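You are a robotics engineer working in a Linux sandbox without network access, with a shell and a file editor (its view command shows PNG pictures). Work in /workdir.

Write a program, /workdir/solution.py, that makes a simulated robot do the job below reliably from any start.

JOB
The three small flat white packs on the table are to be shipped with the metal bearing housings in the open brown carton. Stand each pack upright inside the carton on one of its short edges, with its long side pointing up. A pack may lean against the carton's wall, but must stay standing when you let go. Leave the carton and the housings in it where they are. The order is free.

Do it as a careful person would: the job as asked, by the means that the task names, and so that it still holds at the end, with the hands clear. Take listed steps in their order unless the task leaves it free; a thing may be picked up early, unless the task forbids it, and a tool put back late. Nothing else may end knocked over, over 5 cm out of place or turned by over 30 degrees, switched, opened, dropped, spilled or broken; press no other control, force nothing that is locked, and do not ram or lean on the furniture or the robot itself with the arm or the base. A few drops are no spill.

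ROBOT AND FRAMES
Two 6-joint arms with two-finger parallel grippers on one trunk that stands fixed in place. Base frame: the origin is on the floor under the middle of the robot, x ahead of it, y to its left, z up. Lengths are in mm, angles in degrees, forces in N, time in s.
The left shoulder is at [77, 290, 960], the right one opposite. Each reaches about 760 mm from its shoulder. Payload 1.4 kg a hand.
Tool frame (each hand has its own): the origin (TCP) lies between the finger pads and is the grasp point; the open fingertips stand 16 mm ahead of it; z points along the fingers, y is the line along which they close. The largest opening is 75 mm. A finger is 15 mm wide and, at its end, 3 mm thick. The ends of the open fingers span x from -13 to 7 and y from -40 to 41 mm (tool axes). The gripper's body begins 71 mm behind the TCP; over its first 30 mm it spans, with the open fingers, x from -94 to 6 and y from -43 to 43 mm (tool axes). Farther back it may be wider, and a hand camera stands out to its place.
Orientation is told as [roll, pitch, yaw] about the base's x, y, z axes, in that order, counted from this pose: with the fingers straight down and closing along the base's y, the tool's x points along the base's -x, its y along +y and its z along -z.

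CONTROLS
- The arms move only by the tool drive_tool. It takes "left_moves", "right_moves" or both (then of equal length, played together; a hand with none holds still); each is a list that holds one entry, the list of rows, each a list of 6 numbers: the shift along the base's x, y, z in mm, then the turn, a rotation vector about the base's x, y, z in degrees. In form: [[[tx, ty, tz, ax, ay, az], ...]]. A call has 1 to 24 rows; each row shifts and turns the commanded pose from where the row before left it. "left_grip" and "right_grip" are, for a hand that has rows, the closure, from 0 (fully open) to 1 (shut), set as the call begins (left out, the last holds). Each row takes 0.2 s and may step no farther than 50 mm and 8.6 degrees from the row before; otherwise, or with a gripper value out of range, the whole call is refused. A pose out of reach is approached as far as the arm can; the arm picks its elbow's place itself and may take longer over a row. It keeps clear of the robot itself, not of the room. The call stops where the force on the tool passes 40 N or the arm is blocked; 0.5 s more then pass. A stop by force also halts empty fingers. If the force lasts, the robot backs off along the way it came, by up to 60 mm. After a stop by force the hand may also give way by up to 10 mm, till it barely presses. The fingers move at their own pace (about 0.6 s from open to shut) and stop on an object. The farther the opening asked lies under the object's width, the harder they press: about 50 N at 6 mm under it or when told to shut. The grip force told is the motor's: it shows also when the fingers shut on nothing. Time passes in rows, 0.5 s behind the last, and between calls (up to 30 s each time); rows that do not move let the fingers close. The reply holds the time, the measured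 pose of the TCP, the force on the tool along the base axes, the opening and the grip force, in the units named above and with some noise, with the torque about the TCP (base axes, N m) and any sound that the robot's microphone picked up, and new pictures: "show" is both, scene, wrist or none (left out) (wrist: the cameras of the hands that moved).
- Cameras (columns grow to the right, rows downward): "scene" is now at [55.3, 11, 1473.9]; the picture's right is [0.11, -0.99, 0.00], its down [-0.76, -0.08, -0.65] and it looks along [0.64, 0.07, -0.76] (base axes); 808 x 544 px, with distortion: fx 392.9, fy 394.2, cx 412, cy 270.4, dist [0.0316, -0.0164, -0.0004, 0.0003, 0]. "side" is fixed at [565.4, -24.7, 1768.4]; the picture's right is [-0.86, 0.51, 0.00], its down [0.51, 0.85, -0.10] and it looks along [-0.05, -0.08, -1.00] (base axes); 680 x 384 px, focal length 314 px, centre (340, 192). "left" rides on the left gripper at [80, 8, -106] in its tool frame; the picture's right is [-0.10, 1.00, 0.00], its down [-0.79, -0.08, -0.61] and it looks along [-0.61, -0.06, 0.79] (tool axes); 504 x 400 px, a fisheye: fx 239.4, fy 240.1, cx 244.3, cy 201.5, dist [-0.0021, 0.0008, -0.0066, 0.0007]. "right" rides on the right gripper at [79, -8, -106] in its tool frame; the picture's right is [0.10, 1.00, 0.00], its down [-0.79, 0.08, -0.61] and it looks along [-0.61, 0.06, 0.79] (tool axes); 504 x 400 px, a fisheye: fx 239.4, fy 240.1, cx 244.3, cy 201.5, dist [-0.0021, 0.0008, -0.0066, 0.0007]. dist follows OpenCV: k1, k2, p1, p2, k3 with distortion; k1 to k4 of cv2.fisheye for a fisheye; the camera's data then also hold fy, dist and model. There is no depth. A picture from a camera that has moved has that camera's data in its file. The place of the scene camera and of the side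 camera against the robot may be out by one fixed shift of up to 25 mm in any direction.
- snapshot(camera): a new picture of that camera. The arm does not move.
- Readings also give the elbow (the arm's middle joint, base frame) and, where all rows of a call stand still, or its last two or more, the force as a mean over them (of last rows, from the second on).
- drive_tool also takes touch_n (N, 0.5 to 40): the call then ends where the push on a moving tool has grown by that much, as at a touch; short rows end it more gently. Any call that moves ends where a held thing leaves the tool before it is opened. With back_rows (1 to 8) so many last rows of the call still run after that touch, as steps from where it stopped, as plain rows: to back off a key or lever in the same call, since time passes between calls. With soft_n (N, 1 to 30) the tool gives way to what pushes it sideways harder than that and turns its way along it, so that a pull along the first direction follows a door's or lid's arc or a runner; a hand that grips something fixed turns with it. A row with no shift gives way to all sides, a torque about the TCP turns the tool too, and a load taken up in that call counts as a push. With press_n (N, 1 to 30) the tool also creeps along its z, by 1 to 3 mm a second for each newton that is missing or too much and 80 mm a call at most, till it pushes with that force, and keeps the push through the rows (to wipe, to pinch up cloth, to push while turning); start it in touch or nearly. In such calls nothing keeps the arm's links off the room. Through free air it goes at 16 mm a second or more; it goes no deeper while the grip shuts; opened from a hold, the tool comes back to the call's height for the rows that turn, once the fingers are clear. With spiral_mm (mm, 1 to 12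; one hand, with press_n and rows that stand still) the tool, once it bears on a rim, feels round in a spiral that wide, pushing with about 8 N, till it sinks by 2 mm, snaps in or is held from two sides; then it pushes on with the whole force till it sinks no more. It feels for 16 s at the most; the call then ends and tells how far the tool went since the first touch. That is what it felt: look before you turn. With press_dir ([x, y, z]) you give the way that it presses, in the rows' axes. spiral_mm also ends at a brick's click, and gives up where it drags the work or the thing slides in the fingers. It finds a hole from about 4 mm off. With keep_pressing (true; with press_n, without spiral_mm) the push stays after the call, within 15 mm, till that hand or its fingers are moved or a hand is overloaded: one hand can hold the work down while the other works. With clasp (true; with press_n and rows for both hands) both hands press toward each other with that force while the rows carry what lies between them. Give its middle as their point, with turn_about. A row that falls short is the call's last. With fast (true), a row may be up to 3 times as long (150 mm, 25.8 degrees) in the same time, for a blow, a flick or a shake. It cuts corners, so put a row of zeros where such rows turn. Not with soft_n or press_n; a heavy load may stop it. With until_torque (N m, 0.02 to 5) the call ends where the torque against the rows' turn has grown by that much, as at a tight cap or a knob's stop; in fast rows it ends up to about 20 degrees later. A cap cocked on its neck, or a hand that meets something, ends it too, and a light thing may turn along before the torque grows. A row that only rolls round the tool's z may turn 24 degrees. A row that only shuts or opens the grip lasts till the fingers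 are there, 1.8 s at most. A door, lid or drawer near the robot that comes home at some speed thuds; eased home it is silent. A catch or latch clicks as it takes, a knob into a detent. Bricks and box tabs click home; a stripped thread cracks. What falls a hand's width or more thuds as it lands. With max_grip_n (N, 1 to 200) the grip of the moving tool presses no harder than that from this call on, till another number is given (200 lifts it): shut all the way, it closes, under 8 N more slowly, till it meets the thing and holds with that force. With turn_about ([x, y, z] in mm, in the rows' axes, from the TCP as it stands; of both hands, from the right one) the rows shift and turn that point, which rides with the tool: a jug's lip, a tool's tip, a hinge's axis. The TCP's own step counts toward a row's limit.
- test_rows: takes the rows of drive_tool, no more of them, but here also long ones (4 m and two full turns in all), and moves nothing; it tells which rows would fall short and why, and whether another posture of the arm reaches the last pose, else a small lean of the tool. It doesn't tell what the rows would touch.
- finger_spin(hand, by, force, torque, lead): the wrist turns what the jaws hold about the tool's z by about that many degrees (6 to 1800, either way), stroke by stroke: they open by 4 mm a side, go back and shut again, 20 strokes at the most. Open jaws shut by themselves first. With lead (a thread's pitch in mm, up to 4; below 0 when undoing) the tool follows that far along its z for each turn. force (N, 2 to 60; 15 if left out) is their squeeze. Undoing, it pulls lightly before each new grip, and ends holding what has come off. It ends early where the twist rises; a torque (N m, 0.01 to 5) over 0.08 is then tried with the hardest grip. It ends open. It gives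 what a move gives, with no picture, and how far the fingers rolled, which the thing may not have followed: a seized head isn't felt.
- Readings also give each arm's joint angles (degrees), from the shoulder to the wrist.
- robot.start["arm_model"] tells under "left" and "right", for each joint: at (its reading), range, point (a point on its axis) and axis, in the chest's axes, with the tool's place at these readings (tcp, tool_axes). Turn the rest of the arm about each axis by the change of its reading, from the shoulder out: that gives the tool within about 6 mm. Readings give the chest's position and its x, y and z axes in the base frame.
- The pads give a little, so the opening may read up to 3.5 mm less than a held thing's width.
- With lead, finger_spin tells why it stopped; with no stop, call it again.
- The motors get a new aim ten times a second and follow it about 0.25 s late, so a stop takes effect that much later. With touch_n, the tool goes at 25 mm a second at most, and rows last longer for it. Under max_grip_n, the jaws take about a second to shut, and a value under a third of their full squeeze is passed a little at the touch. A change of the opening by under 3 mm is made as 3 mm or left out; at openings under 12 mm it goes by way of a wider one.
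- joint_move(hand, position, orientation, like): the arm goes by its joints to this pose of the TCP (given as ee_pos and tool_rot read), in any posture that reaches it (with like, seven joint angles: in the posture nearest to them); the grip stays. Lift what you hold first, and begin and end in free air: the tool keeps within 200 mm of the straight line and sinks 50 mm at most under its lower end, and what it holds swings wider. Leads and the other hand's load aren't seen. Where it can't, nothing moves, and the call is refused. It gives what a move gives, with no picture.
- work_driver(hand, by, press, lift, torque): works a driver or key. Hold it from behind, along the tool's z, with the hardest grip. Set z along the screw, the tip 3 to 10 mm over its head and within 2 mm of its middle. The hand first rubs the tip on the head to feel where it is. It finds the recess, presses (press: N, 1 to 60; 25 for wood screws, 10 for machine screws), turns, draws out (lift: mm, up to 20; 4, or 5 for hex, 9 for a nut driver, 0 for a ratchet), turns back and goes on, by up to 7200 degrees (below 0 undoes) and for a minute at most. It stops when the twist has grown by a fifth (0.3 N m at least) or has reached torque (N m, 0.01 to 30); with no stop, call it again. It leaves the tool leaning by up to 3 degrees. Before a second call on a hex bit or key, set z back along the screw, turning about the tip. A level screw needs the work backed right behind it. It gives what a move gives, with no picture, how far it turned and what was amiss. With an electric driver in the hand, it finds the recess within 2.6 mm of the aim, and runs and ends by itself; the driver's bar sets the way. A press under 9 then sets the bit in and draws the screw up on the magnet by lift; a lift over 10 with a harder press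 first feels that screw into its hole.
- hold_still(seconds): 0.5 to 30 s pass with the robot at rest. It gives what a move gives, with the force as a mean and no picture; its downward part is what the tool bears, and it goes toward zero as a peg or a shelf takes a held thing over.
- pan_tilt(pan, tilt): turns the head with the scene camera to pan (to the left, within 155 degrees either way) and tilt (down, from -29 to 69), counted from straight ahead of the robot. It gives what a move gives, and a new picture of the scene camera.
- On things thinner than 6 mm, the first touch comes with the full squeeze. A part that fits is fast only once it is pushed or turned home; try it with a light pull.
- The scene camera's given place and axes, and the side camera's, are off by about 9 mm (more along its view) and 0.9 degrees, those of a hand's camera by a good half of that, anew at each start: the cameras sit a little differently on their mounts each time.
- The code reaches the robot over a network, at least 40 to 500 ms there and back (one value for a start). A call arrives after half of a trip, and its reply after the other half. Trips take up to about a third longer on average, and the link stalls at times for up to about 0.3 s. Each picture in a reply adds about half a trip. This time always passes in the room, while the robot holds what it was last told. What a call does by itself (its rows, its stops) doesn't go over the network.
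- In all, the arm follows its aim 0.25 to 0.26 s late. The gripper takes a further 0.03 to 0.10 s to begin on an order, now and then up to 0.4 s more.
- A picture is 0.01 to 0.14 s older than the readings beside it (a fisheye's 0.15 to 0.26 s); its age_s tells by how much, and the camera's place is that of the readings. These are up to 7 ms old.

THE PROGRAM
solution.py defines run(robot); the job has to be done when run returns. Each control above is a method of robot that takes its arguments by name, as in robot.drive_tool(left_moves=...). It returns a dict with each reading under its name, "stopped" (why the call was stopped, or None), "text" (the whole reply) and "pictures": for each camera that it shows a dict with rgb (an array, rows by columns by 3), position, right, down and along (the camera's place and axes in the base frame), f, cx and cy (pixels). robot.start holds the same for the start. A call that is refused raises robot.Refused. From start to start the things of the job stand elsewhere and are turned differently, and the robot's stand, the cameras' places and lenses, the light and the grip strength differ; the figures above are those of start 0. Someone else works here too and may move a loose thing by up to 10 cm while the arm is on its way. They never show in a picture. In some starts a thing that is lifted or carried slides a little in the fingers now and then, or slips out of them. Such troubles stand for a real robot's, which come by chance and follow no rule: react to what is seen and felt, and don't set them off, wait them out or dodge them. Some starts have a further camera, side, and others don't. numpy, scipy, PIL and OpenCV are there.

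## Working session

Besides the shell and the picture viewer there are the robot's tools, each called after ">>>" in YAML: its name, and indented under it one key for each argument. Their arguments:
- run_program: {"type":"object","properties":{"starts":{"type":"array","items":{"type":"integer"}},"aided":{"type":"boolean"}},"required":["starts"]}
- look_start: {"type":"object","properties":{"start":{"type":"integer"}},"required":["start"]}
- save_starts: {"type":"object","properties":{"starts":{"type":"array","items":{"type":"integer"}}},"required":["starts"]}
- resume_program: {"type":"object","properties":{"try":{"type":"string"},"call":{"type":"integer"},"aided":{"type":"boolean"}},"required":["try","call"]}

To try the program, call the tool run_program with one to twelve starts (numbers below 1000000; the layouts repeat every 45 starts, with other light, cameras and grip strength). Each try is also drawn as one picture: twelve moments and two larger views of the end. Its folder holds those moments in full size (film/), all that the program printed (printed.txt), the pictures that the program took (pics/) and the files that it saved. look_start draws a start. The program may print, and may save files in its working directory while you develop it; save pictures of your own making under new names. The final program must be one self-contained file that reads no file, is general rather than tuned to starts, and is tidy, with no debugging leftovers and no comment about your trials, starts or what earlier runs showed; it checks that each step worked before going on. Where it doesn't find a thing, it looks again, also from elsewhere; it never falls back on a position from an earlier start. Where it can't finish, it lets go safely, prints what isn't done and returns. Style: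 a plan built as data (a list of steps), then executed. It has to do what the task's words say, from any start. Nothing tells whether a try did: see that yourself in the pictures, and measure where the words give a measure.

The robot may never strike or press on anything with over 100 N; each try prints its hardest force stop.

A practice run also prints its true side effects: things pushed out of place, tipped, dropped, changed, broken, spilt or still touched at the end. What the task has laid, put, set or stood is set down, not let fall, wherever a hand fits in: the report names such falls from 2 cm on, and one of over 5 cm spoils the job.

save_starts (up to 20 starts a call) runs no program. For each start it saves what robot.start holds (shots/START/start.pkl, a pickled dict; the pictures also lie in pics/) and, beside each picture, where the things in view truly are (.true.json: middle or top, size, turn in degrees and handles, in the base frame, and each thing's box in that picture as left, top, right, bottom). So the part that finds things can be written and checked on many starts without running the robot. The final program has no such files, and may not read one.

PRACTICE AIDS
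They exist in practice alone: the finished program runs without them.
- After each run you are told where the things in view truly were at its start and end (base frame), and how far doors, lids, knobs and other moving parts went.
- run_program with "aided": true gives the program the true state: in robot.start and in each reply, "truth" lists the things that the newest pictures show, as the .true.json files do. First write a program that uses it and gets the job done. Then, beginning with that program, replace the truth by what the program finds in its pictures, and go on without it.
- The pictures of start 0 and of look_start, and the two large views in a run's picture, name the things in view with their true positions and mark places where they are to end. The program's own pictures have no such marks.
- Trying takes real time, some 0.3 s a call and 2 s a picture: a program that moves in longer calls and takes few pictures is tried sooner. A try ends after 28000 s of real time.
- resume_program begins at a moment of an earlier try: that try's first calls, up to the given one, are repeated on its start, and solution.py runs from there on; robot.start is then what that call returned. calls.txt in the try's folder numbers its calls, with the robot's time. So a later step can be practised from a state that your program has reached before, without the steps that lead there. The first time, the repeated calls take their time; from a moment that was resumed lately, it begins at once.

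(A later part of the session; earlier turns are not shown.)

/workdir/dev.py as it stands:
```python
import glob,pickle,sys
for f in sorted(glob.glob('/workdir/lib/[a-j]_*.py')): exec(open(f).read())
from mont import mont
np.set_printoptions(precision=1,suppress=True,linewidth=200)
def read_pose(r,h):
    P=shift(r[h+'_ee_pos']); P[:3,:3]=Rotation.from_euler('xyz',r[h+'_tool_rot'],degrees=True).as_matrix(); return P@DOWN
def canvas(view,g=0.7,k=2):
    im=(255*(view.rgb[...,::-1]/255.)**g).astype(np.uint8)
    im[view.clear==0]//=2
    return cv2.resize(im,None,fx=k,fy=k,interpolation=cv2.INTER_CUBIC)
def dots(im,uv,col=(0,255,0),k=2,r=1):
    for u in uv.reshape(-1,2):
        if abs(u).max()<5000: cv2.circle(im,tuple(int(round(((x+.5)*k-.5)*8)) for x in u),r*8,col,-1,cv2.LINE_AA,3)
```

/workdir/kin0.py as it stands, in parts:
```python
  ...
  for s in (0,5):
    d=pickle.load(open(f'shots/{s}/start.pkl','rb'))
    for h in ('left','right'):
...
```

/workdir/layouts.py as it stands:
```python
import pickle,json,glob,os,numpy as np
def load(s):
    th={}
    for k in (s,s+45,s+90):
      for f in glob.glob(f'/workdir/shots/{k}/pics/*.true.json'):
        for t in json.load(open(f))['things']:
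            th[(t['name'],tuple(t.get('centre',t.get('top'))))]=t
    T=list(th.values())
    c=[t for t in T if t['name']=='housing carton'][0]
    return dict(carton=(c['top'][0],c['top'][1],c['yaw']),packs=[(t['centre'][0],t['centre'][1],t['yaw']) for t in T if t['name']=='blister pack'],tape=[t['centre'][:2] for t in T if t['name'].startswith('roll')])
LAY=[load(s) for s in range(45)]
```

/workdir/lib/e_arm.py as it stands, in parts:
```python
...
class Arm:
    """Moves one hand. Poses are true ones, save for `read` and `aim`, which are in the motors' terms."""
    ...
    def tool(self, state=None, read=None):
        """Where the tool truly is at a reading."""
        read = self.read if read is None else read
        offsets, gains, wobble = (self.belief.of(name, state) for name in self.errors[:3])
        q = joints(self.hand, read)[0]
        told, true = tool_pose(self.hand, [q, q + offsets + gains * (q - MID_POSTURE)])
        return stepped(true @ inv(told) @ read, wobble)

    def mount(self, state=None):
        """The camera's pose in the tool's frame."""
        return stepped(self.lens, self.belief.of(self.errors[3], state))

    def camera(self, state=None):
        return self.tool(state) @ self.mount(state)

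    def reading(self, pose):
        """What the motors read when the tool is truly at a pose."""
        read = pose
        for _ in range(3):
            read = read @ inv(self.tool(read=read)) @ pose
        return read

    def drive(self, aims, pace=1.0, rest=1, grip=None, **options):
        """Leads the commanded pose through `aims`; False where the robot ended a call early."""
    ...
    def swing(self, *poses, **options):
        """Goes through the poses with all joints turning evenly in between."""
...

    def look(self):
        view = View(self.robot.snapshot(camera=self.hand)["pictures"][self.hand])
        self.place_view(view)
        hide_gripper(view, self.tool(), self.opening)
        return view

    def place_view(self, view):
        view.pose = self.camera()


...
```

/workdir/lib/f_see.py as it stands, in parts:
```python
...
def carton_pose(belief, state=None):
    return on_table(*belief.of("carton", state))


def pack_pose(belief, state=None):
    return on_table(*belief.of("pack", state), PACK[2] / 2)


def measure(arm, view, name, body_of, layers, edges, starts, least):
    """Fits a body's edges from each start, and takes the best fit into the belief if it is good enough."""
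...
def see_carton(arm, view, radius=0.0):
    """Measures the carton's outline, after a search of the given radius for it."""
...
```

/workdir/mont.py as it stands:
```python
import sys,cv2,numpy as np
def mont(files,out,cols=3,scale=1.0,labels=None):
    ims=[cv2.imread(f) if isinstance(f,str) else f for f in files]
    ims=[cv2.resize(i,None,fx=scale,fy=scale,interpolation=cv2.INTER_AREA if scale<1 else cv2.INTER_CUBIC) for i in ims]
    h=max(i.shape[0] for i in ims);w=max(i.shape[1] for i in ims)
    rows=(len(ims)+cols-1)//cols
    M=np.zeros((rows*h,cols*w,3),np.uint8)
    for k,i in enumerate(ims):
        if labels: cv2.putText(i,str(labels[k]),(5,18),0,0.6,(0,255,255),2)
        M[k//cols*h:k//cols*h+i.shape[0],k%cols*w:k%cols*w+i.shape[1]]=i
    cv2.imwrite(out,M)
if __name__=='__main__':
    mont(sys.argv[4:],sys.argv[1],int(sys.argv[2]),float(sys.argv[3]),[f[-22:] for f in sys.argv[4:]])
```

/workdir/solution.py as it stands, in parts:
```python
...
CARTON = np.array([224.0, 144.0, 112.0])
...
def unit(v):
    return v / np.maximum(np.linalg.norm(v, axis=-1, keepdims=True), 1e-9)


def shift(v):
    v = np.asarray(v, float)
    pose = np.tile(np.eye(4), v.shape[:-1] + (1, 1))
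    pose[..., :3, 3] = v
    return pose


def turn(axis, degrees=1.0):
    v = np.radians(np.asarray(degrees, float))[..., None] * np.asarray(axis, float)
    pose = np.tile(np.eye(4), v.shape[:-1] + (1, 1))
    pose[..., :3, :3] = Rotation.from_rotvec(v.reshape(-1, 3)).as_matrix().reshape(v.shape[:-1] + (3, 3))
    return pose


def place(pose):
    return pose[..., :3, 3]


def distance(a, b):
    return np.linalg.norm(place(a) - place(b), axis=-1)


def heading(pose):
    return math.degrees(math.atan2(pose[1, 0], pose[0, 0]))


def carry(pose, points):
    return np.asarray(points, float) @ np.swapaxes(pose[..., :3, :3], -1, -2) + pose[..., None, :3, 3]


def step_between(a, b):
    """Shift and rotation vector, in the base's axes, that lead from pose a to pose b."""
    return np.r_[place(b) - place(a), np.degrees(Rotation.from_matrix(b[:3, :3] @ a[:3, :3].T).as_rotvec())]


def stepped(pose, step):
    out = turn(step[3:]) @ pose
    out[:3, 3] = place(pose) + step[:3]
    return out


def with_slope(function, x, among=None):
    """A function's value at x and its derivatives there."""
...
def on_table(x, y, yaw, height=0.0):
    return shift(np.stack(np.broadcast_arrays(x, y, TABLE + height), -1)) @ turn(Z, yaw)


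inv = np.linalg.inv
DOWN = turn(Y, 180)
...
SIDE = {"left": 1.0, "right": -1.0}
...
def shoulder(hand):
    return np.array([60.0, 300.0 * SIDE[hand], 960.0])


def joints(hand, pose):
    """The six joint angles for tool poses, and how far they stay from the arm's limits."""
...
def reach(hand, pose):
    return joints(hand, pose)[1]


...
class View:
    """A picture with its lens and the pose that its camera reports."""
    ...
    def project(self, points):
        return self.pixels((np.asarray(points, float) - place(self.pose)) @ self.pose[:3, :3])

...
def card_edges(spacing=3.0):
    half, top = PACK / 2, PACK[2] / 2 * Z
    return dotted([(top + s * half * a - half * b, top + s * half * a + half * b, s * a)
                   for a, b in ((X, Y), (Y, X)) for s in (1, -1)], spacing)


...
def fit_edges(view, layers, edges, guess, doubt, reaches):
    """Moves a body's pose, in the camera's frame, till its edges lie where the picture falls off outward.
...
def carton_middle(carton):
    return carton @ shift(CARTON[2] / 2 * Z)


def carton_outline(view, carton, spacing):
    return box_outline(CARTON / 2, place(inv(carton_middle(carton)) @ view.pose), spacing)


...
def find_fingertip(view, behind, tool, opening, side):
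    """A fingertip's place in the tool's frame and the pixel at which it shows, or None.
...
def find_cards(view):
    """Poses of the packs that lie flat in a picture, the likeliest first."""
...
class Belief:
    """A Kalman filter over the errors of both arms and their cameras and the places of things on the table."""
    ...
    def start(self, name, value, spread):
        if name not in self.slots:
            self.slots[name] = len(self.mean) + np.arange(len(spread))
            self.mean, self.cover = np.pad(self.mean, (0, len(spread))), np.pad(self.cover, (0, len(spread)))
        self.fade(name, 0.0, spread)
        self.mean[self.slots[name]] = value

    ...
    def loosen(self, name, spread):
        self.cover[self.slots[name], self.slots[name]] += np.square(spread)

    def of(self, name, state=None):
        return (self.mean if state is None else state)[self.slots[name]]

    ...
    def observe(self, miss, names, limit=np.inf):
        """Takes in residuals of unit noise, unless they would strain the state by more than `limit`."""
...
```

```bash
cd /workdir && grep -v '^$' runs/011_start0/printed.txt
```

```text
swing t 1.4 aim-q [-0.2, 0.85, -0.55, -0.4, 0.2, -0.5] err [-4.1 -0.6  3.5] F [-6.   2.5 -1.1]
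  rest1 t 2.2 aim-q [-0.2, 0.85, -0.54, -0.42, 0.2, -0.5] err [-4.1 -0.6  3.6] F [-5.8  1.8 -1.5]
  rest3 t 3.4 aim-q [-0.2, 0.85, -0.54, -0.42, 0.2, -0.5] err [-4.1 -0.6  3.6] F [-5.3  1.4 -1.7]
  rest10 t 6.0 aim-q [-0.17, 0.82, -0.48, -0.44, 0.2, -0.47] err [-3.9 -0.5  3.6] F [-5.8  1.  -0.1]
  rest20 t 10.6 aim-q [-0.15, 0.75, -0.38, -0.47, 0.2, -0.45] err [-3.6 -0.5  3.6] F [-4.3  2.2 -0.6]
(0, 0, -30) t 11.6 aim-q [-0.15, 0.49, 0.69, -0.69, 0.21, -0.45] err [ 0.6 -2.4  6. ] F [ 1.7 -0.9  1.5]
(0, 0, -3) t 12.6 aim-q [-0.18, 0.72, 0.4, -0.52, 0.21, -0.48] err [ 0.1 -2.4  6.2] F [-0.1 -0.4  1.3]
(0, 0, 3) t 13.5 aim-q [-0.18, 0.49, 0.06, -0.06, 0.21, -0.48] err [-0.1 -2.3  3.3] F [ 0.1 -0.4  1. ]
(0, 0, 3) t 14.5 aim-q [-0.15, 0.33, -0.3, 0.07, 0.2, -0.45] err [-1.5 -1.4  0.9] F [-4.9  2.1 -1.1]
(3, 0, 0) t 15.5 aim-q [-0.13, 0.61, -0.51, 0.29, 0.21, -0.43] err [-1.2 -1.4  1.8] F [-4.1  1.8 -1.5]
(3, 0, 0) t 16.5 aim-q [-0.16, 0.54, -0.28, 0.13, 0.21, -0.46] err [-0.9 -1.8  2.3] F [-4.8  1.9  0.5]
(-3, 0, 0) t 17.5 aim-q [-0.03, -0.04, 0.51, -0.18, 0.2, -0.33] err [ 1.3 -1.7  1.7] F [ 1.7 -1.5  0.6]
(0, 3, 0) t 18.5 aim-q [-0.09, -0.21, 0.25, -0.25, 0.2, -0.39] err [-0.6 -1.3 -0.2] F [ 2.8 -1.1  0.9]
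(0, -3, 0) t 19.5 aim-q [-0.01, 0.02, -0.12, -0.0, 0.1, -0.01] err [-0.7 -0.1 -0.3] F [ 0.2 -0.1  0.6]
(0, 0, 30) t 20.5 aim-q [0.16, -0.67, -0.77, 0.54, 0.18, 0.06] err [-1.8  1.4 -7.3] F [ 0.7  0.1 -2.5]
(0, 0, -30) t 21.4 aim-q [0.04, 0.62, 0.56, -0.38, 0.12, -0.06] err [ 2.  -1.   6.1] F [ 1.7 -0.3  0.5]
   int t 22.4 aim-q [0.01, 0.73, 0.27, -0.2, 0.22, -0.09] err [-0.7 -0.3 -0.5] F [ 0.5 -0.4  2.2]
   int t 23.4 aim-q [0.04, 0.75, 0.05, -0.11, 0.32, -0.16] err [-0.7  0.2 -0.7] F [0.  0.5 1.3]
   int t 24.4 aim-q [0.1, 0.68, -0.15, -0.04, 0.41, -0.2] err [-0.8  0.4 -1.2] F [-2.7  0.9  1. ]
   rest t 27.0 aim-q [0.1, 0.73, -0.23, -0.01, 0.41, -0.2] err [-1.   0.5 -1.2] F [-2.7  1.3  0.8]
(10, 10, 0) t 28.0 aim-q [-0.15, 0.51, -0.42, 0.11, 0.11, -0.35] err [-1.5 -1.1  1.6] F [-3.5  0.8  0.9]
   int t 29.0 aim-q [-0.09, 0.78, -0.64, 0.15, 0.22, -0.49] err [-0.5  0.2  0.9] F [-4.5  2.5 -0.4]
   int t 29.9 aim-q [-0.12, 0.64, -0.52, 0.17, 0.12, -0.42] err [ 0.5 -0.1 -0.4] F [-4.2  1.3 -0.1]
   int t 30.9 aim-q [-0.15, 0.59, -0.51, 0.32, 0.02, -0.35] err [ 0.6 -0.1 -0.4] F [-3.7  2.1  0.7]
   rest t 33.6 aim-q [-0.15, 0.53, -0.36, 0.23, 0.02, -0.35] err [ 0.9 -0.2 -0.2] F [ 1.9 -0.1 -0.1]
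(-5, -5, 5) t 34.5 aim-q [0.24, -0.82, 0.23, 0.49, -0.0, 0.34] err [ 2.6  0.9 -4.7] F [ 4.8 -0.8  0. ]
   int t 35.5 aim-q [0.29, -0.89, 0.32, 0.27, -0.01, 0.49] err [-0.3  0.6  0.1] F [4.  0.1 1.4]
   int t 36.5 aim-q [0.22, -0.65, 0.03, 0.33, -0.01, 0.22] err [-1.1 -0.2  0.4] F [ 4.5 -1.4 -0.1]
   int t 37.5 aim-q [0.18, -0.43, -0.25, 0.39, -0.01, -0.02] err [-1.  -0.1  0.3] F [ 3.5 -2.4 -0.5]
   rest t 40.1 aim-q [0.19, -0.4, -0.3, 0.41, -0.01, -0.01] err [-1.1  0.   0.3] F [ 2.9 -1.3 -0.1]
swing t 42.1 aim-q [0.2, 0.52, -0.2, -0.59, 0.39, 0.67] err [-2.5  1.5  2.3] F [-6.6 -0.1  0. ]
  rest1 t 42.9 aim-q [0.2, 0.52, -0.19, -0.61, 0.39, 0.67] err [-2.5  1.5  2.4] F [-6.   0.  -0.5]
  rest3 t 44.1 aim-q [0.21, 0.58, -0.34, -0.42, 0.39, 0.69] err [-2.4  1.6  2.4] F [-5.4 -0.2 -0.2]
  rest10 t 46.7 aim-q [0.21, 0.56, -0.28, -0.46, 0.39, 0.69] err [-2.3  1.6  2.5] F [-5.5  0.1  0. ]
  rest20 t 51.3 aim-q [0.22, 0.49, -0.16, -0.51, 0.4, 0.7] err [-2.   1.7  2.5] F [-6.   0.8 -0.2]
(0, 0, -30) t 52.2 aim-q [0.12, 0.78, -0.04, -0.22, 0.27, 0.5] err [0.2 0.8 6.6] F [1.8 0.8 1.8]
(0, 0, -3) t 53.2 aim-q [0.11, 0.83, 0.1, -0.41, 0.37, 0.49] err [0.3 0.4 7.6] F [-1.3 -0.3  1.2]
(0, 0, 3) t 54.2 aim-q [0.09, 0.63, -0.21, 0.11, 0.35, 0.48] err [0.3 0.2 4.8] F [-1.7  0.6  0.9]
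(0, 0, 3) t 55.2 aim-q [0.07, 0.38, -0.46, 0.29, 0.25, 0.44] err [-0.6  0.3  1.3] F [-4.2 -0.3 -0.2]
(3, 0, 0) t 56.2 aim-q [0.08, 0.86, -0.68, 0.45, 0.27, 0.39] err [-0.4  0.3  4.7] F [-6.8  0.5 -0.4]
(3, 0, 0) t 57.2 aim-q [0.07, 0.98, -0.81, 0.45, 0.27, 0.39] err [-0.8  0.3  5.1] F [-6.4  0.8 -0.9]
(-3, 0, 0) t 58.2 aim-q [0.09, 0.24, 0.32, -0.14, 0.29, 0.39] err [1.4 0.2 4. ] F [ 2.3 -0.3  0.2]
(0, 3, 0) t 59.2 aim-q [-0.15, 0.21, 0.33, -0.13, 0.07, 0.13] err [ 1.3 -1.7  3.8] F [0.3 0.  0.9]
(0, -3, 0) t 60.2 aim-q [0.05, 0.29, 0.19, -0.06, 0.27, 0.36] err [ 1.1 -0.1  3.8] F [-0.8  0.5  0.8]
(0, 0, 30) t 61.1 aim-q [-0.03, -1.13, -0.16, 0.01, 0.24, 0.38] err [ -2.   -0.5 -11.8] F [-6.9  0.9 -3.4]
(0, 0, -30) t 62.1 aim-q [0.02, 0.38, 0.96, -0.51, 0.33, 0.36] err [ 3.2 -0.7  8.6] F [ 0.7 -0.3  1.8]
   int t 63.1 aim-q [-0.08, 0.44, 0.73, -0.47, -0.07, 0.13] err [-0.7  0.  -0.8] F [ 4.6 -0.5  1.6]
   int t 64.1 aim-q [-0.15, 0.48, 0.24, -0.25, -0.42, -0.09] err [-1.5  0.3 -2.2] F [-1.  -0.2  1.3]
   int t 65.1 aim-q [-0.08, 0.52, -0.23, -0.1, -0.15, -0.29] err [-1.7 -0.1 -2.3] F [-4.1  0.7 -0.1]
   rest t 67.7 aim-q [-0.08, 0.5, -0.18, -0.14, -0.15, -0.29] err [-1.6 -0.1 -2.2] F [-4.4 -0.3 -0.7]
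(10, 10, 0) t 68.7 aim-q [-0.34, 0.83, -0.75, 0.8, -0.53, -0.3] err [ 0.5 -2.1  4.9] F [-6.2  0.4 -0.3]
   int t 69.7 aim-q [-0.17, 0.89, -0.94, 0.74, -0.24, -0.11] err [-0.9  1.  -0.7] F [-12.4  -0.3  -0.8]
   int t 70.6 aim-q [-0.09, 0.95, -0.92, 0.47, -0.12, 0.02] err [-0.8  0.6  0.1] F [-4.8 -0.9 -0.8]
   int t 71.6 aim-q [-0.08, 0.7, -0.34, -0.06, -0.04, 0.1] err [ 0.4 -0.1  0.2] F [-6.3 -1.   0.1]
   rest t 74.2 aim-q [-0.09, 0.76, -0.47, 0.11, -0.05, 0.1] err [ 0.5 -0.1  0.3] F [-6.   1.  -0.7]
(-5, -5, 5) t 75.2 aim-q [0.33, -1.11, -0.0, 0.23, 0.38, 0.37] err [ -0.7   2.5 -10.2] F [ 5.9  0.7 -1.7]
   int t 76.2 aim-q [0.18, -0.71, -0.19, 0.01, 0.26, 0.32] err [-1.  -1.1  2.2] F [ 5.7 -0.3 -1. ]
   int t 77.2 aim-q [0.09, -0.37, -0.31, -0.21, 0.17, 0.34] err [-1.  -0.5  2. ] F [ 2.6 -0.1 -0.1]
   int t 78.2 aim-q [0.07, -0.05, -0.48, -0.17, 0.04, 0.33] err [-0.2  0.1  2.1] F [0.3 0.  0.3]
   rest t 80.8 aim-q [0.07, -0.04, -0.45, -0.21, 0.04, 0.33] err [-0.2  0.1  2.3] F [ 1.5 -1.  -0.9]
```

```bash
cd /workdir && python3 - <<'E'
s=open('lib/e_arm.py').read()
s=s.replace('''    def look(self):''','''    def nudge(self, *poses, gain=1.0, **options):
        """Goes straight through the poses, keeping the lead that the command has on the soft joints."""
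        return self.drive([stepped(self.aim, gain * step_between(self.read, self.reading(pose))) for pose in poses],
                          **options)

    def settle(self, pose, within=1.2, tries=3):
        for _ in range(tries):
            step = step_between(self.tool(), pose)
            if np.linalg.norm(step[:3]) < within and np.linalg.norm(step[3:]) < within:
                break
            self.nudge(pose, gain=0.85)
        return distance(self.tool(), pose)

    def open_to(self, opening):
        self.drive([], rest=3, grip=1 - opening / 75)

    def look(self):''')
s=s.replace('''        self.place_view(view)
        hide_gripper''','''        self.place_view(view)
        hide_gripper''')
open('lib/e_arm.py','w').write(s)
E
cat >> lib/f_see.py <<'E'

def see_fingertips(arm):
    """Learns where the camera sits against the fingertips, from a picture with them shut and one with them open."""
    arm.open_to(15)
    behind = arm.look()
    arm.open_to(75)
    view = arm.look()
    found = [find_fingertip(view, behind, arm.tool(), arm.opening, side) for side in (1, -1)]
    if any(tip is None for tip in found):
        return False
    tips, pixels = map(np.array, zip(*found))
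    return arm.belief.observe(lambda state: (view.pixels(carry(inv(arm.mount(state)), tips)) - pixels).ravel() / 0.8,
                              arm.errors[3:], 25)


def see_pack(arm, view, radius):
    """Measures the pack that is being worked on; it may have moved by up to `radius`."""
    belief = arm.belief
    pack = pack_pose(belief)
    cards = [card for card in find_cards(view) if distance(card, pack) < radius]
    if cards:
        card = min(cards, key=lambda card: distance(card, pack))
        yaw = heading(pack) + (heading(card) - heading(pack) + 90) % 180 - 90
        if distance(card, pack) > 8 or abs(yaw - heading(pack)) > 8:
            belief.start("pack", [*place(card)[:2], yaw], [20, 20, 10])
    belief.loosen("pack", [0.7, 0.7, 0.7])
    return measure(arm, view, "pack", lambda state: pack_pose(belief, state), view.card_layers, card_edges(),
                   [(pack_pose(belief), (7, 5, 3, 3))], 0.55)


PAD = shift(10 * Z)                      # where the pads pinch the pack, in the tool's frame


def swung(held, degrees):
    """A held pack's pose in the tool's frame after it has turned between the pads, toward the camera."""
    return PAD @ turn(Y, degrees) @ inv(PAD) @ held


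def see_held(arm, view, held, slide=3.0, swing=5.0):
    """The held pack's pose in the tool's frame, and the share of its outline that shows there."""
    def seen(x):
        return inv(arm.mount()) @ shift(x[:3]) @ turn(x[3:] * [1, 0, 1]) @ swung(held, x[4])

    guess = seen(np.zeros(6))
    slope = with_slope(lambda x: step_between(guess, seen(x)), np.zeros(6))[1]
    doubt = slope @ np.diag(np.square([slide, 1.5, slide, 1.5, swing, 1.5])) @ slope.T
    fit = fit_edges(view, view.card_layers, card_edges(), guess, doubt, (10, 7, 5, 3, 3))
    return arm.mount() @ fit.pose, fit.share

E
cat > exp/k1.py <<'E'
import pickle,copy
np.set_printoptions(precision=1,suppress=True,linewidth=200)
LOG=[]
def things(r,name): return [x for x in r['truth'] if x['name']==name]
def dump(): pickle.dump(LOG,open('log.pkl','wb')); print((' '*100+'\n')*40)
class Spy:
    def __init__(s,robot): s.r=robot; s.start=robot.start; s.shot=None
    def __getattr__(s,n): return getattr(s.r,n)
    def snapshot(s,camera): s.shot=s.r.snapshot(camera=camera); return s.shot
def beta(held): return math.degrees(math.atan2(-held[0,0],held[2,0]))
def note(a,tag,held=None,q=None):
    sh=a.robot.shot; C=carton_pose(a.belief)
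    LOG.append(dict(tag=tag,pic=sh['pictures'][a.hand],truth=sh.get('truth'),cam=a.camera(),tool=a.tool(),carton=C,pack=pack_pose(a.belief) if 'pack' in a.belief.slots else None,held=held,opening=a.opening,mount=a.mount()))
    s=f"{len(LOG)-1} {tag} t{a.reply['time_s']} q={q if q is None else np.round(q,2)} tool(c) {place(inv(C)@a.tool())} F {a.force} w {a.opening}"
    if held is not None: s+=f" held {place(held)} b {beta(held):.1f} est(c) {place(inv(C)@a.tool()@held)}"
    if 'truth' in sh:
        ps=things(sh,'blister pack'); cs=things(sh,'open carton') or things(a.robot.start,'open carton')
        if ps:
            p=min(ps,key=lambda t:np.linalg.norm(np.array(t['centre'])-place(a.tool()))); Ct=on_table(*cs[0]['centre'][:2],cs[0]['yaw'])
            s+=f" TRUE(c) {place(inv(Ct)@shift(p['centre']))} yaw {(p['yaw']-cs[0]['yaw']+180)%360-180} tilt {p['tilt']}"
    print(s)
def calibrate(a):
    h=a.hand; sd=SIDE[h]; C=carton_pose(a.belief); n=0
    for dz,da,tilt in ((1000,0,15),(950,-25,20),(960,20,5)):
        az=math.degrees(math.atan2(*(place(C)-shoulder(h))[1::-1]))+da*sd
        T=shift([*place(C)[:2],dz])@turn(Z,az)@shift([-(dz-800)*math.tan(math.radians(tilt+12))+40,0,0])@turn(Y,-tilt)@DOWN
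        while reach(h,T)<8: T=shift(-10*unit((place(T)-shoulder(h))*[1,1,0]))@T
        a.swing(T); v=a.look(); q=see_carton(a,v,(70,25,15)[n]); n+=q>0; note(a,'carton',q=q)
def grip_pose(P,al,inset=9,back=0):
    return P@shift([-35+inset,0,3.5])@turn(Y,-al)@DOWN@inv(PAD)@shift([0,0,-back])
def pick(a,al,inset=9,force=5):
    B=a.belief; a.swing(shift([0,0,70])@grip_pose(pack_pose(B),al,inset,50))
    q=see_pack(a,a.look(),60); note(a,'pack',q=q)
    print('tips',see_fingertips(a),B.of(a.errors[3]))
    for up,back in ((20,45),(10,20)):
        T=shift([0,0,up])@grip_pose(pack_pose(B),al,inset,back); a.drive([a.reading(T)]); a.settle(T,3)
        q=see_pack(a,a.look(),40); note(a,'pack',q=q)
    T=grip_pose(pack_pose(B),al,inset); a.nudge(shift([0,0,3])@T,pace=0.3); print('settle',a.settle(T))
    a.drive([],rest=8,grip=1,max_grip_n=force); held=inv(a.tool())@pack_pose(B)
    a.look(); note(a,'gripped',held)
    a.nudge(shift([0,0,60])@a.tool(),pace=0.4); v=a.look(); h2,q=see_held(a,v,held); note(a,'lifted',h2,q)
    return held
E
cat > exp/e7.py <<'E'
def run(robot):
  try:
    robot=Spy(robot); B=Belief(); a=Arm(robot,'left',B); r=Arm(robot,'right',B)
    r.swing(shift([250,-450,1000])@DOWN)
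    c=things(robot.start,'open carton')[0]; B.start('carton',[*c['centre'][:2],c['yaw']],[10,10,2])
    calibrate(a)
    B.start('pack',[479,175,-16],[15,15,5])
    held=pick(a,45)
    C=carton_pose(B); W=C@shift([-20,72,CARTON[2]-20])@turn(Z,-90)
    def arc(b,gap=0):
        T=W@DOWN; lead=place(T@swung(held,beta(held)-b)@shift([35,0,8]))
        return shift(place(W@shift([-gap,0,0]))-lead)@T
    a.swing(shift([0,0,20])@arc(beta(held),25)); a.settle(arc(beta(held),8),2)
    v=a.look(); h2,qh=see_held(a,v,held); q=see_carton(a,v); note(a,'prepivot',h2,(q,qh))
    C=carton_pose(B); W=C@shift([-20,72,CARTON[2]-20])@turn(Z,-90); b0=beta(held)
    for bs in (np.linspace(b0,25,4),np.linspace(20,2,4)):
        a.nudge(*[arc(b) for b in bs]); a.settle(arc(bs[-1]))
        v=a.look(); h2,qh=see_held(a,v,swung(held,b0-bs[-1]),4,8); note(a,'pivot',h2,qh)
    a.nudge(arc(2,15),shift([0,0,35])@arc(2,15))
    v=a.look(); held,qh=see_held(a,v,h2,4,8); q=see_carton(a,v); note(a,'pivoted',held,(q,qh))
    def slot(up,lean=8,s=-30):
        P=carton_pose(B)@shift([s,69,3])@turn(Z,-90)@turn(Y,90+lean)@shift([-35-up,0,8]); return P@inv(held)
    a.swing(slot(125))
    for up in (125,70,30,12,0):
        a.nudge(slot(up+2),pace=0.4); print('settle',a.settle(slot(up)))
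        v=a.look(); h2,qh=see_held(a,v,held,2,3); q=see_carton(a,v); note(a,'in%d'%up,h2,(q,qh))
        if up>100: held=h2
    a.open_to(60); v=a.look(); note(a,'open')
    a.nudge(slot(40),pace=0.4); a.look(); note(a,'up')
    a.nudge(slot(120),pace=0.4); a.look(); note(a,'up')
    a.swing(carton_pose(B)@shift([-30,-50,200])@turn(Z,-90)@DOWN); a.look(); note(a,'over')
  finally: dump()
E
cat lib/[a-f]_*.py exp/k1.py exp/e7.py > solution.py
cat > sl.py <<'E'
from dev import *
L=pickle.load(open(sys.argv[1]+'/log.pkl','rb')); idx=[int(i) for i in sys.argv[4:]] or range(len(L)); ims=[]
for i in idx:
    l=L[i]; v=View(l['pic']); v.pose=l['cam']; im=canvas(v)
    if l.get('carton') is not None: dots(im,v.project(carry(carton_middle(l['carton']),carton_outline(v,l['carton'],10)[0])),r=2)
    if l.get('held') is not None: dots(im,v.project(carry(l['tool']@l['held'],card_edges(6)[0])),(0,0,255),r=2)
    elif l.get('pack') is not None: dots(im,v.project(carry(l['pack'],card_edges(6)[0])),(255,0,255),r=2)
    ims.append(im[:600,100:900] if v.fisheye else im)
mont(ims,'v/a.png',int(sys.argv[2]),float(sys.argv[3]),[f"{i} {L[i]['tag']}" for i in idx])
E
```

```text
(no output)
```

>>> run_program:
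  starts: [107]
  aided: true

```text
start 107: the program ran to its end; ended at 72 s after 75 calls; force stops 0; side effects: none; picture: runs/012_start107/film.png
truly, at the start (base frame, mm): blister pack middle [437.0, -239.0, 758.0], turned 174.0 degrees; housing carton top [358.0, -24.0, 753.0], turned 17.0 degrees; blister pack middle [479.0, 175.0, 758.0], turned -16.0 degrees; blister pack middle [375.0, 136.0, 758.0], turned 23.0 degrees; roll of hazard tape middle [273.0, 325.0, 774.0], turned -90.0 degrees; bearing in the bearing housing middle [410.0, 24.0, 776.0], slid to 0.0 (shut 0.0, open 7.0); bearing in the bearing housing middle [347.0, 1.0, 776.0], slid to 0.0 (shut 0.0, open 7.0); bearing housing middle [410.0, 24.0, 763.0], turned 16.0 degrees; bearing housing middle [347.0, 1.0, 763.0], turned 17.0 degrees; open carton middle [358.0, -24.0, 806.0], turned 17.0 degrees; bearing in the bearing housing middle [289.0, -16.0, 776.0], slid to 0.0 (shut 0.0, open 7.0); bearing housing middle [289.0, -16.0, 763.0], turned 17.0 degrees; bearing in the bearing housing middle [427.0, -33.0, 776.0], slid to 0.0 (shut 0.0, open 7.0); bearing in the bearing housing middle [369.0, -49.0, 776.0], slid to 0.0 (shut 0.0, open 7.0); bearing housing middle [427.0, -33.0, 763.0], turned 18.0 degrees; bearing housing middle [369.0, -49.0, 763.0], turned 17.0 degrees
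truly, at the end (base frame, mm): blister pack middle [437.0, -239.0, 758.0], turned 174.0 degrees; housing carton top [358.0, -24.0, 753.0], turned 17.0 degrees; blister pack middle [314.0, 21.0, 807.0], turned -73.0 degrees; blister pack middle [375.0, 136.0, 758.0], turned 23.0 degrees; open carton middle [358.0, -24.0, 806.0], turned 17.0 degrees; bearing in the bearing housing middle [347.0, 1.0, 776.0], slid to 0.0 (shut 0.0, open 7.0); bearing in the bearing housing middle [290.0, -16.0, 776.0], slid to 0.0 (shut 0.0, open 7.0); bearing housing middle [347.0, 1.0, 763.0], turned 17.0 degrees; bearing in the bearing housing middle [369.0, -49.0, 776.0], slid to 0.0 (shut 0.0, open 7.0); bearing housing middle [290.0, -16.0, 763.0], turned 17.0 degrees; bearing in the bearing housing middle [300.0, -68.0, 776.0], slid to 0.0 (shut 0.0, open 7.0); bearing housing middle [369.0, -49.0, 763.0], turned 17.0 degrees; bearing housing middle [300.0, -68.0, 763.0], turned 15.0 degrees; bearing in the bearing housing middle [410.0, 24.0, 776.0], slid to 0.0 (shut 0.0, open 7.0); bearing housing middle [410.0, 24.0, 763.0], turned 16.0 degrees; bearing in the bearing housing middle [427.0, -33.0, 776.0], slid to 0.0 (shut 0.0, open 7.0)
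truly, parts that move: bearing in the bearing housing slides from 0 (shut) to 7 (open) mm: 0 at the start, 0 to 0 on the way, 0 at the end
```

```bash
cd /workdir && grep -v '^ *$' runs/012_start107/printed.txt
```

```text
0 carton t3.6 q=0.89 tool(c) [-30.9  51.8 242.1] F [-2.5  3.  -2.2] w 74.9 TRUE(c) [ 63. 148.   8.] yaw 6.0 tilt 0
1 carton t5.5 q=0.78 tool(c) [ -7.4  56.6 198.4] F [ 2.4 -4.   1.5] w 74.9 TRUE(c) [ 63. 148.   8.] yaw 6.0 tilt 0
2 carton t8.0 q=0.82 tool(c) [-16.6  30.5 211.7] F [-4.6  4.9 -2.3] w 74.9 TRUE(c) [ 63. 148.   8.] yaw 6.0 tilt 0
3 pack t10.3 q=1.0 tool(c) [107.8 198.8 121.9] F [-0.3  0.3  0.4] w 74.9 TRUE(c) [ 63. 148.   8.] yaw 6.0 tilt 0
tips True [-3.8  3.8  7.8  0.1 -0.   0.1]
4 pack t16.4 q=1.0 tool(c) [113.5 195.7  70.2] F [-1.3  0.8  2.7] w 74.9 TRUE(c) [173.9 154.9   8. ] yaw -33.0 tilt 0
5 pack t18.7 q=1.0 tool(c) [128.7 184.   44.1] F [-2.9  1.1  1.9] w 74.9 TRUE(c) [173.9 154.9   8. ] yaw -33.0 tilt 0
settle 2.433996952473796
6 gripped t27.2 q=None tool(c) [142.3 176.1  19.4] F [ 0.1 -0.6  1.3] w 49.9 held [-13.7  -0.2  30. ] b 44.7 est(c) [168.4 159.6   8. ] TRUE(c) [173.9 154.9   8. ] yaw -33.0 tilt 0
7 lifted t29.1 q=0.95 tool(c) [135.9 180.2  69.1] F [-0.4  0.6 -3.1] w 49.9 held [-12.6  -0.2  30.8] b 42.8 est(c) [161.6 163.9  55.7] TRUE(c) [167.1 160.1  56. ] yaw -33.0 tilt 4
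8 prepivot t35.1 q=[0. 1.] tool(c) [-18.6 122.5 141.5] F [0.2 1.4 0.3] w 49.9 held [-9.4 -0.4 32.8] b 37.1 est(c) [-18.9 112.9 108.7] TRUE(c) [-17.  108.7 109. ] yaw -91.0 tilt 50
9 pivot t39.0 q=0.86 tool(c) [-19.7  99.4 153.2] F [0.4 1.7 0.4] w 49.9 held [-6.  -1.1 36.8] b 24.7 est(c) [-20.7  93.5 116.3] TRUE(c) [-18.2  94.4 117. ] yaw -91.0 tilt 65
10 pivot t43.9 q=0.8 tool(c) [-19.5  75.4 160.8] F [-1.9  2.6 -0.8] w 49.7 held [ 4.2  0.7 41.1] b 0.8 est(c) [-18.7  79.3 119.6] TRUE(c) [-17.9  81.8 123. ] yaw -96.0 tilt 88
11 pivoted t45.5 q=[0.9 0.9] tool(c) [-23.5  88.5 190.5] F [ 0.6  0.5 -2. ] w 49.7 held [ 7.1  0.1 36.6] b 1.7 est(c) [-24.   95.6 153.8] TRUE(c) [-23.8  93.  153. ] yaw -122.0 tilt 88
settle 27.47094871050978
12 in125 t49.8 q=[0.8 0.9] tool(c) [-22.7  51.2 197.7] F [-3.4  4.8 -1.8] w 49.7 held [ 7.4  0.2 36. ] b 2.1 est(c) [-22.7  60.8 162.2] TRUE(c) [-22.7  59.2 161. ] yaw 102.0 tilt 92
settle 2.342808657721893
13 in70 t54.6 q=[0.8 0.6] tool(c) [-30.1  32.2 137.1] F [ 0.2 -2.6  0.7] w 49.7 held [ 8.2  0.4 37.8] b 2.0 est(c) [-29.7  46.5 101.2] TRUE(c) [-29.6  43.5  98. ] yaw 92.0 tilt 96
settle 0.8842095574937545
14 in30 t57.1 q=[0.9 0.8] tool(c) [-31.4  37.2  99.7] F [-3.1  3.3 -0.4] w 49.7 held [ 6.5  0.9 37.5] b 8.5 est(c) [-30.5  50.3  63.9] TRUE(c) [-30.7  50.2  61. ] yaw 92.0 tilt 97
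settle 1.1462319449328626
15 in12 t61.4 q=[0.8 0.2] tool(c) [-31.5  42.3  82.2] F [ 0.5 -2.1  8.1] w 49.9 held [ 6.   1.1 35.5] b 2.4 est(c) [-30.6  54.4  48.3] TRUE(c) [-29.8  53.   58. ] yaw -92.0 tilt 89
settle 2.4667098060298196
16 in0 t65.7 q=[0.8 0.3] tool(c) [-30.1  42.2  68. ] F [-1.7  2.2  7.2] w 49.7 held [ 3.7  0.3 32.4] b 0.8 est(c) [-29.9  51.5  36.7] TRUE(c) [-29.5  54.   58. ] yaw -90.0 tilt 86
17 open t67.3 q=None tool(c) [-27.1  35.8  60.2] F [ 0.  -0.2  2.9] w 59.8 TRUE(c) [-28.9  55.9  57. ] yaw -90.0 tilt 82
18 up t68.9 q=None tool(c) [-29.4  42.1  93.9] F [ 1.3 -0.7 -2.2] w 59.8 TRUE(c) [-28.9  55.9  57. ] yaw -90.0 tilt 82
19 up t70.3 q=None tool(c) [-27.9  37.8 132.9] F [-0.4  1.5 -2. ] w 59.8 TRUE(c) [-28.9  55.9  57. ] yaw -90.0 tilt 82
20 over t71.3 q=None tool(c) [-29.   30.  139.4] F [-0.1  0.5 -2.1] w 59.8 TRUE(c) [-28.9  55.9  57. ] yaw -90.0 tilt 82
```

```bash
cd /workdir && python3 sl.py runs/012_start107 4 0.5 8 9 10 11 12 13 14 15 16 17 18 20
```

```text
(no output)
```

View /workdir/v/a.png

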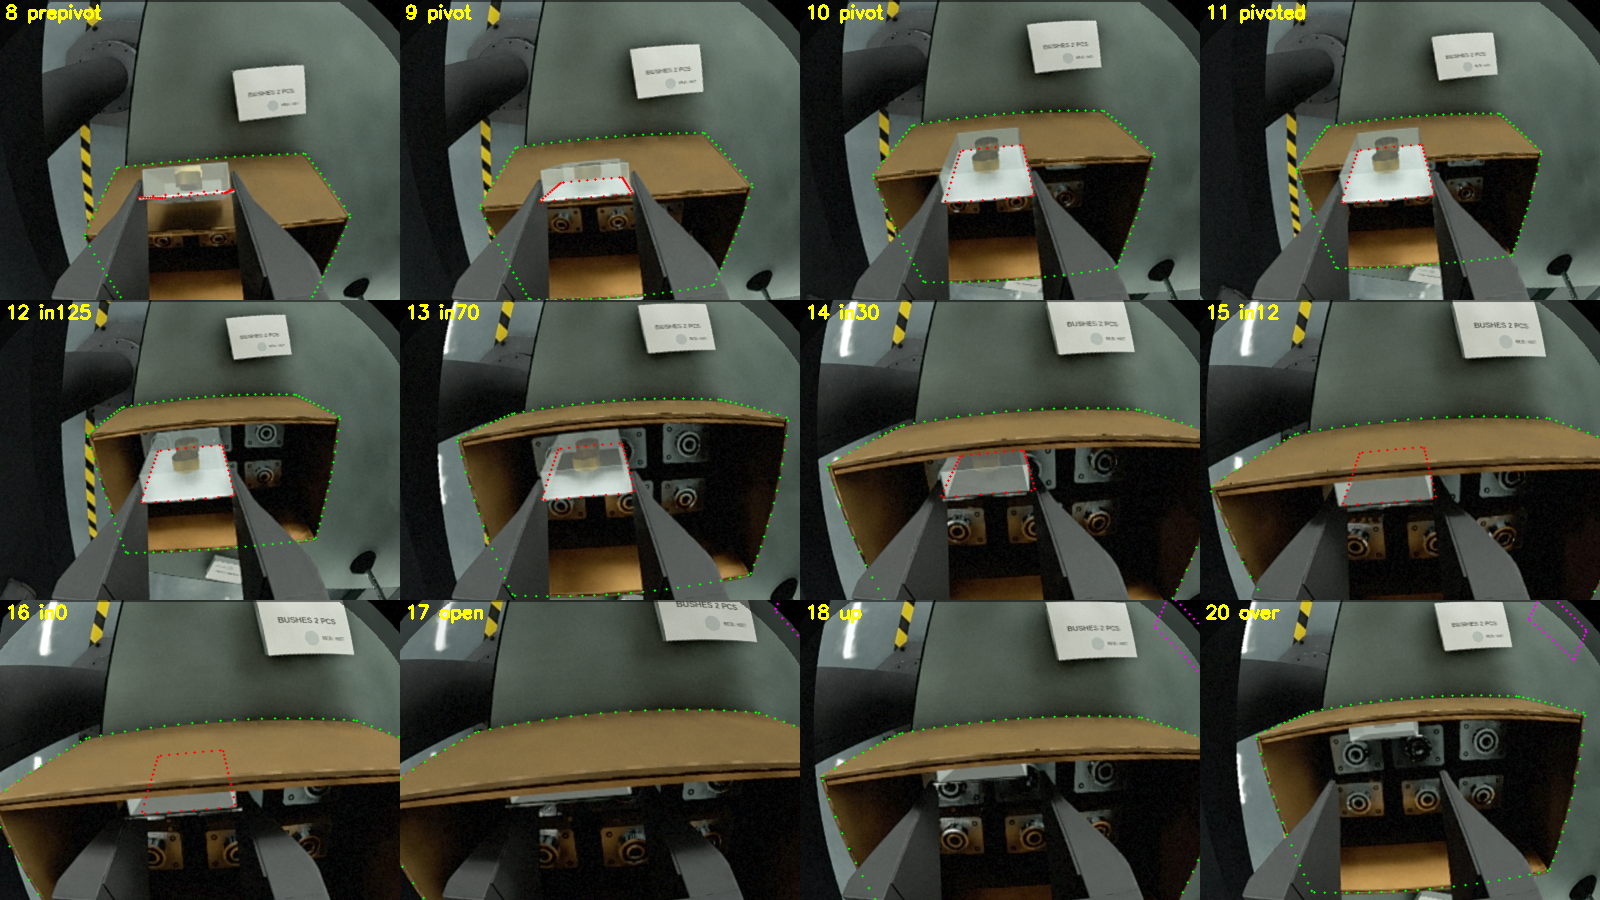

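```bash
cd /workdir && cat > t8.py <<'E'
from dev import *
from layouts import LAY
ims=[]
for s in (17,11,23,40,22,3):
    r=pickle.load(open(f'shots/{s}/start.pkl','rb')); v=View(r['pictures']['scene']); im=canvas(v)
    l=LAY[s]
    for x in range(500,1000,100):
        for z,col in ((750,(0,255,0)),(900,(0,0,255))):
            P=np.array([(x,y,z) for y in range(-600,500,20)],float); dots(im,v.project(P),col,r=2)
            u=v.project([x,-350,z])*2; cv2.putText(im,str(x),(int(u[0]),int(u[1])),0,0.7,col,2)
    ims.append(im[100:900,400:1400]); print(s,l['tape'],l['carton'])
mont(ims,'v/a.png',3,0.55)
E
python3 t8.py
```

```text
17 [[273.0, 325.0]] (358.0, -24.0, 17.0)
11 [[565.0, 375.0]] (568.0, -21.0, 20.0)
23 [] (465.0, -405.0, -124.0)
40 [[433.0, 375.0]] (596.0, -9.0, -123.0)
22 [[355.0, 418.0]] (391.0, 41.0, -88.0)
3 [[355.0, 431.0]] (528.0, 6.0, -16.0)
```

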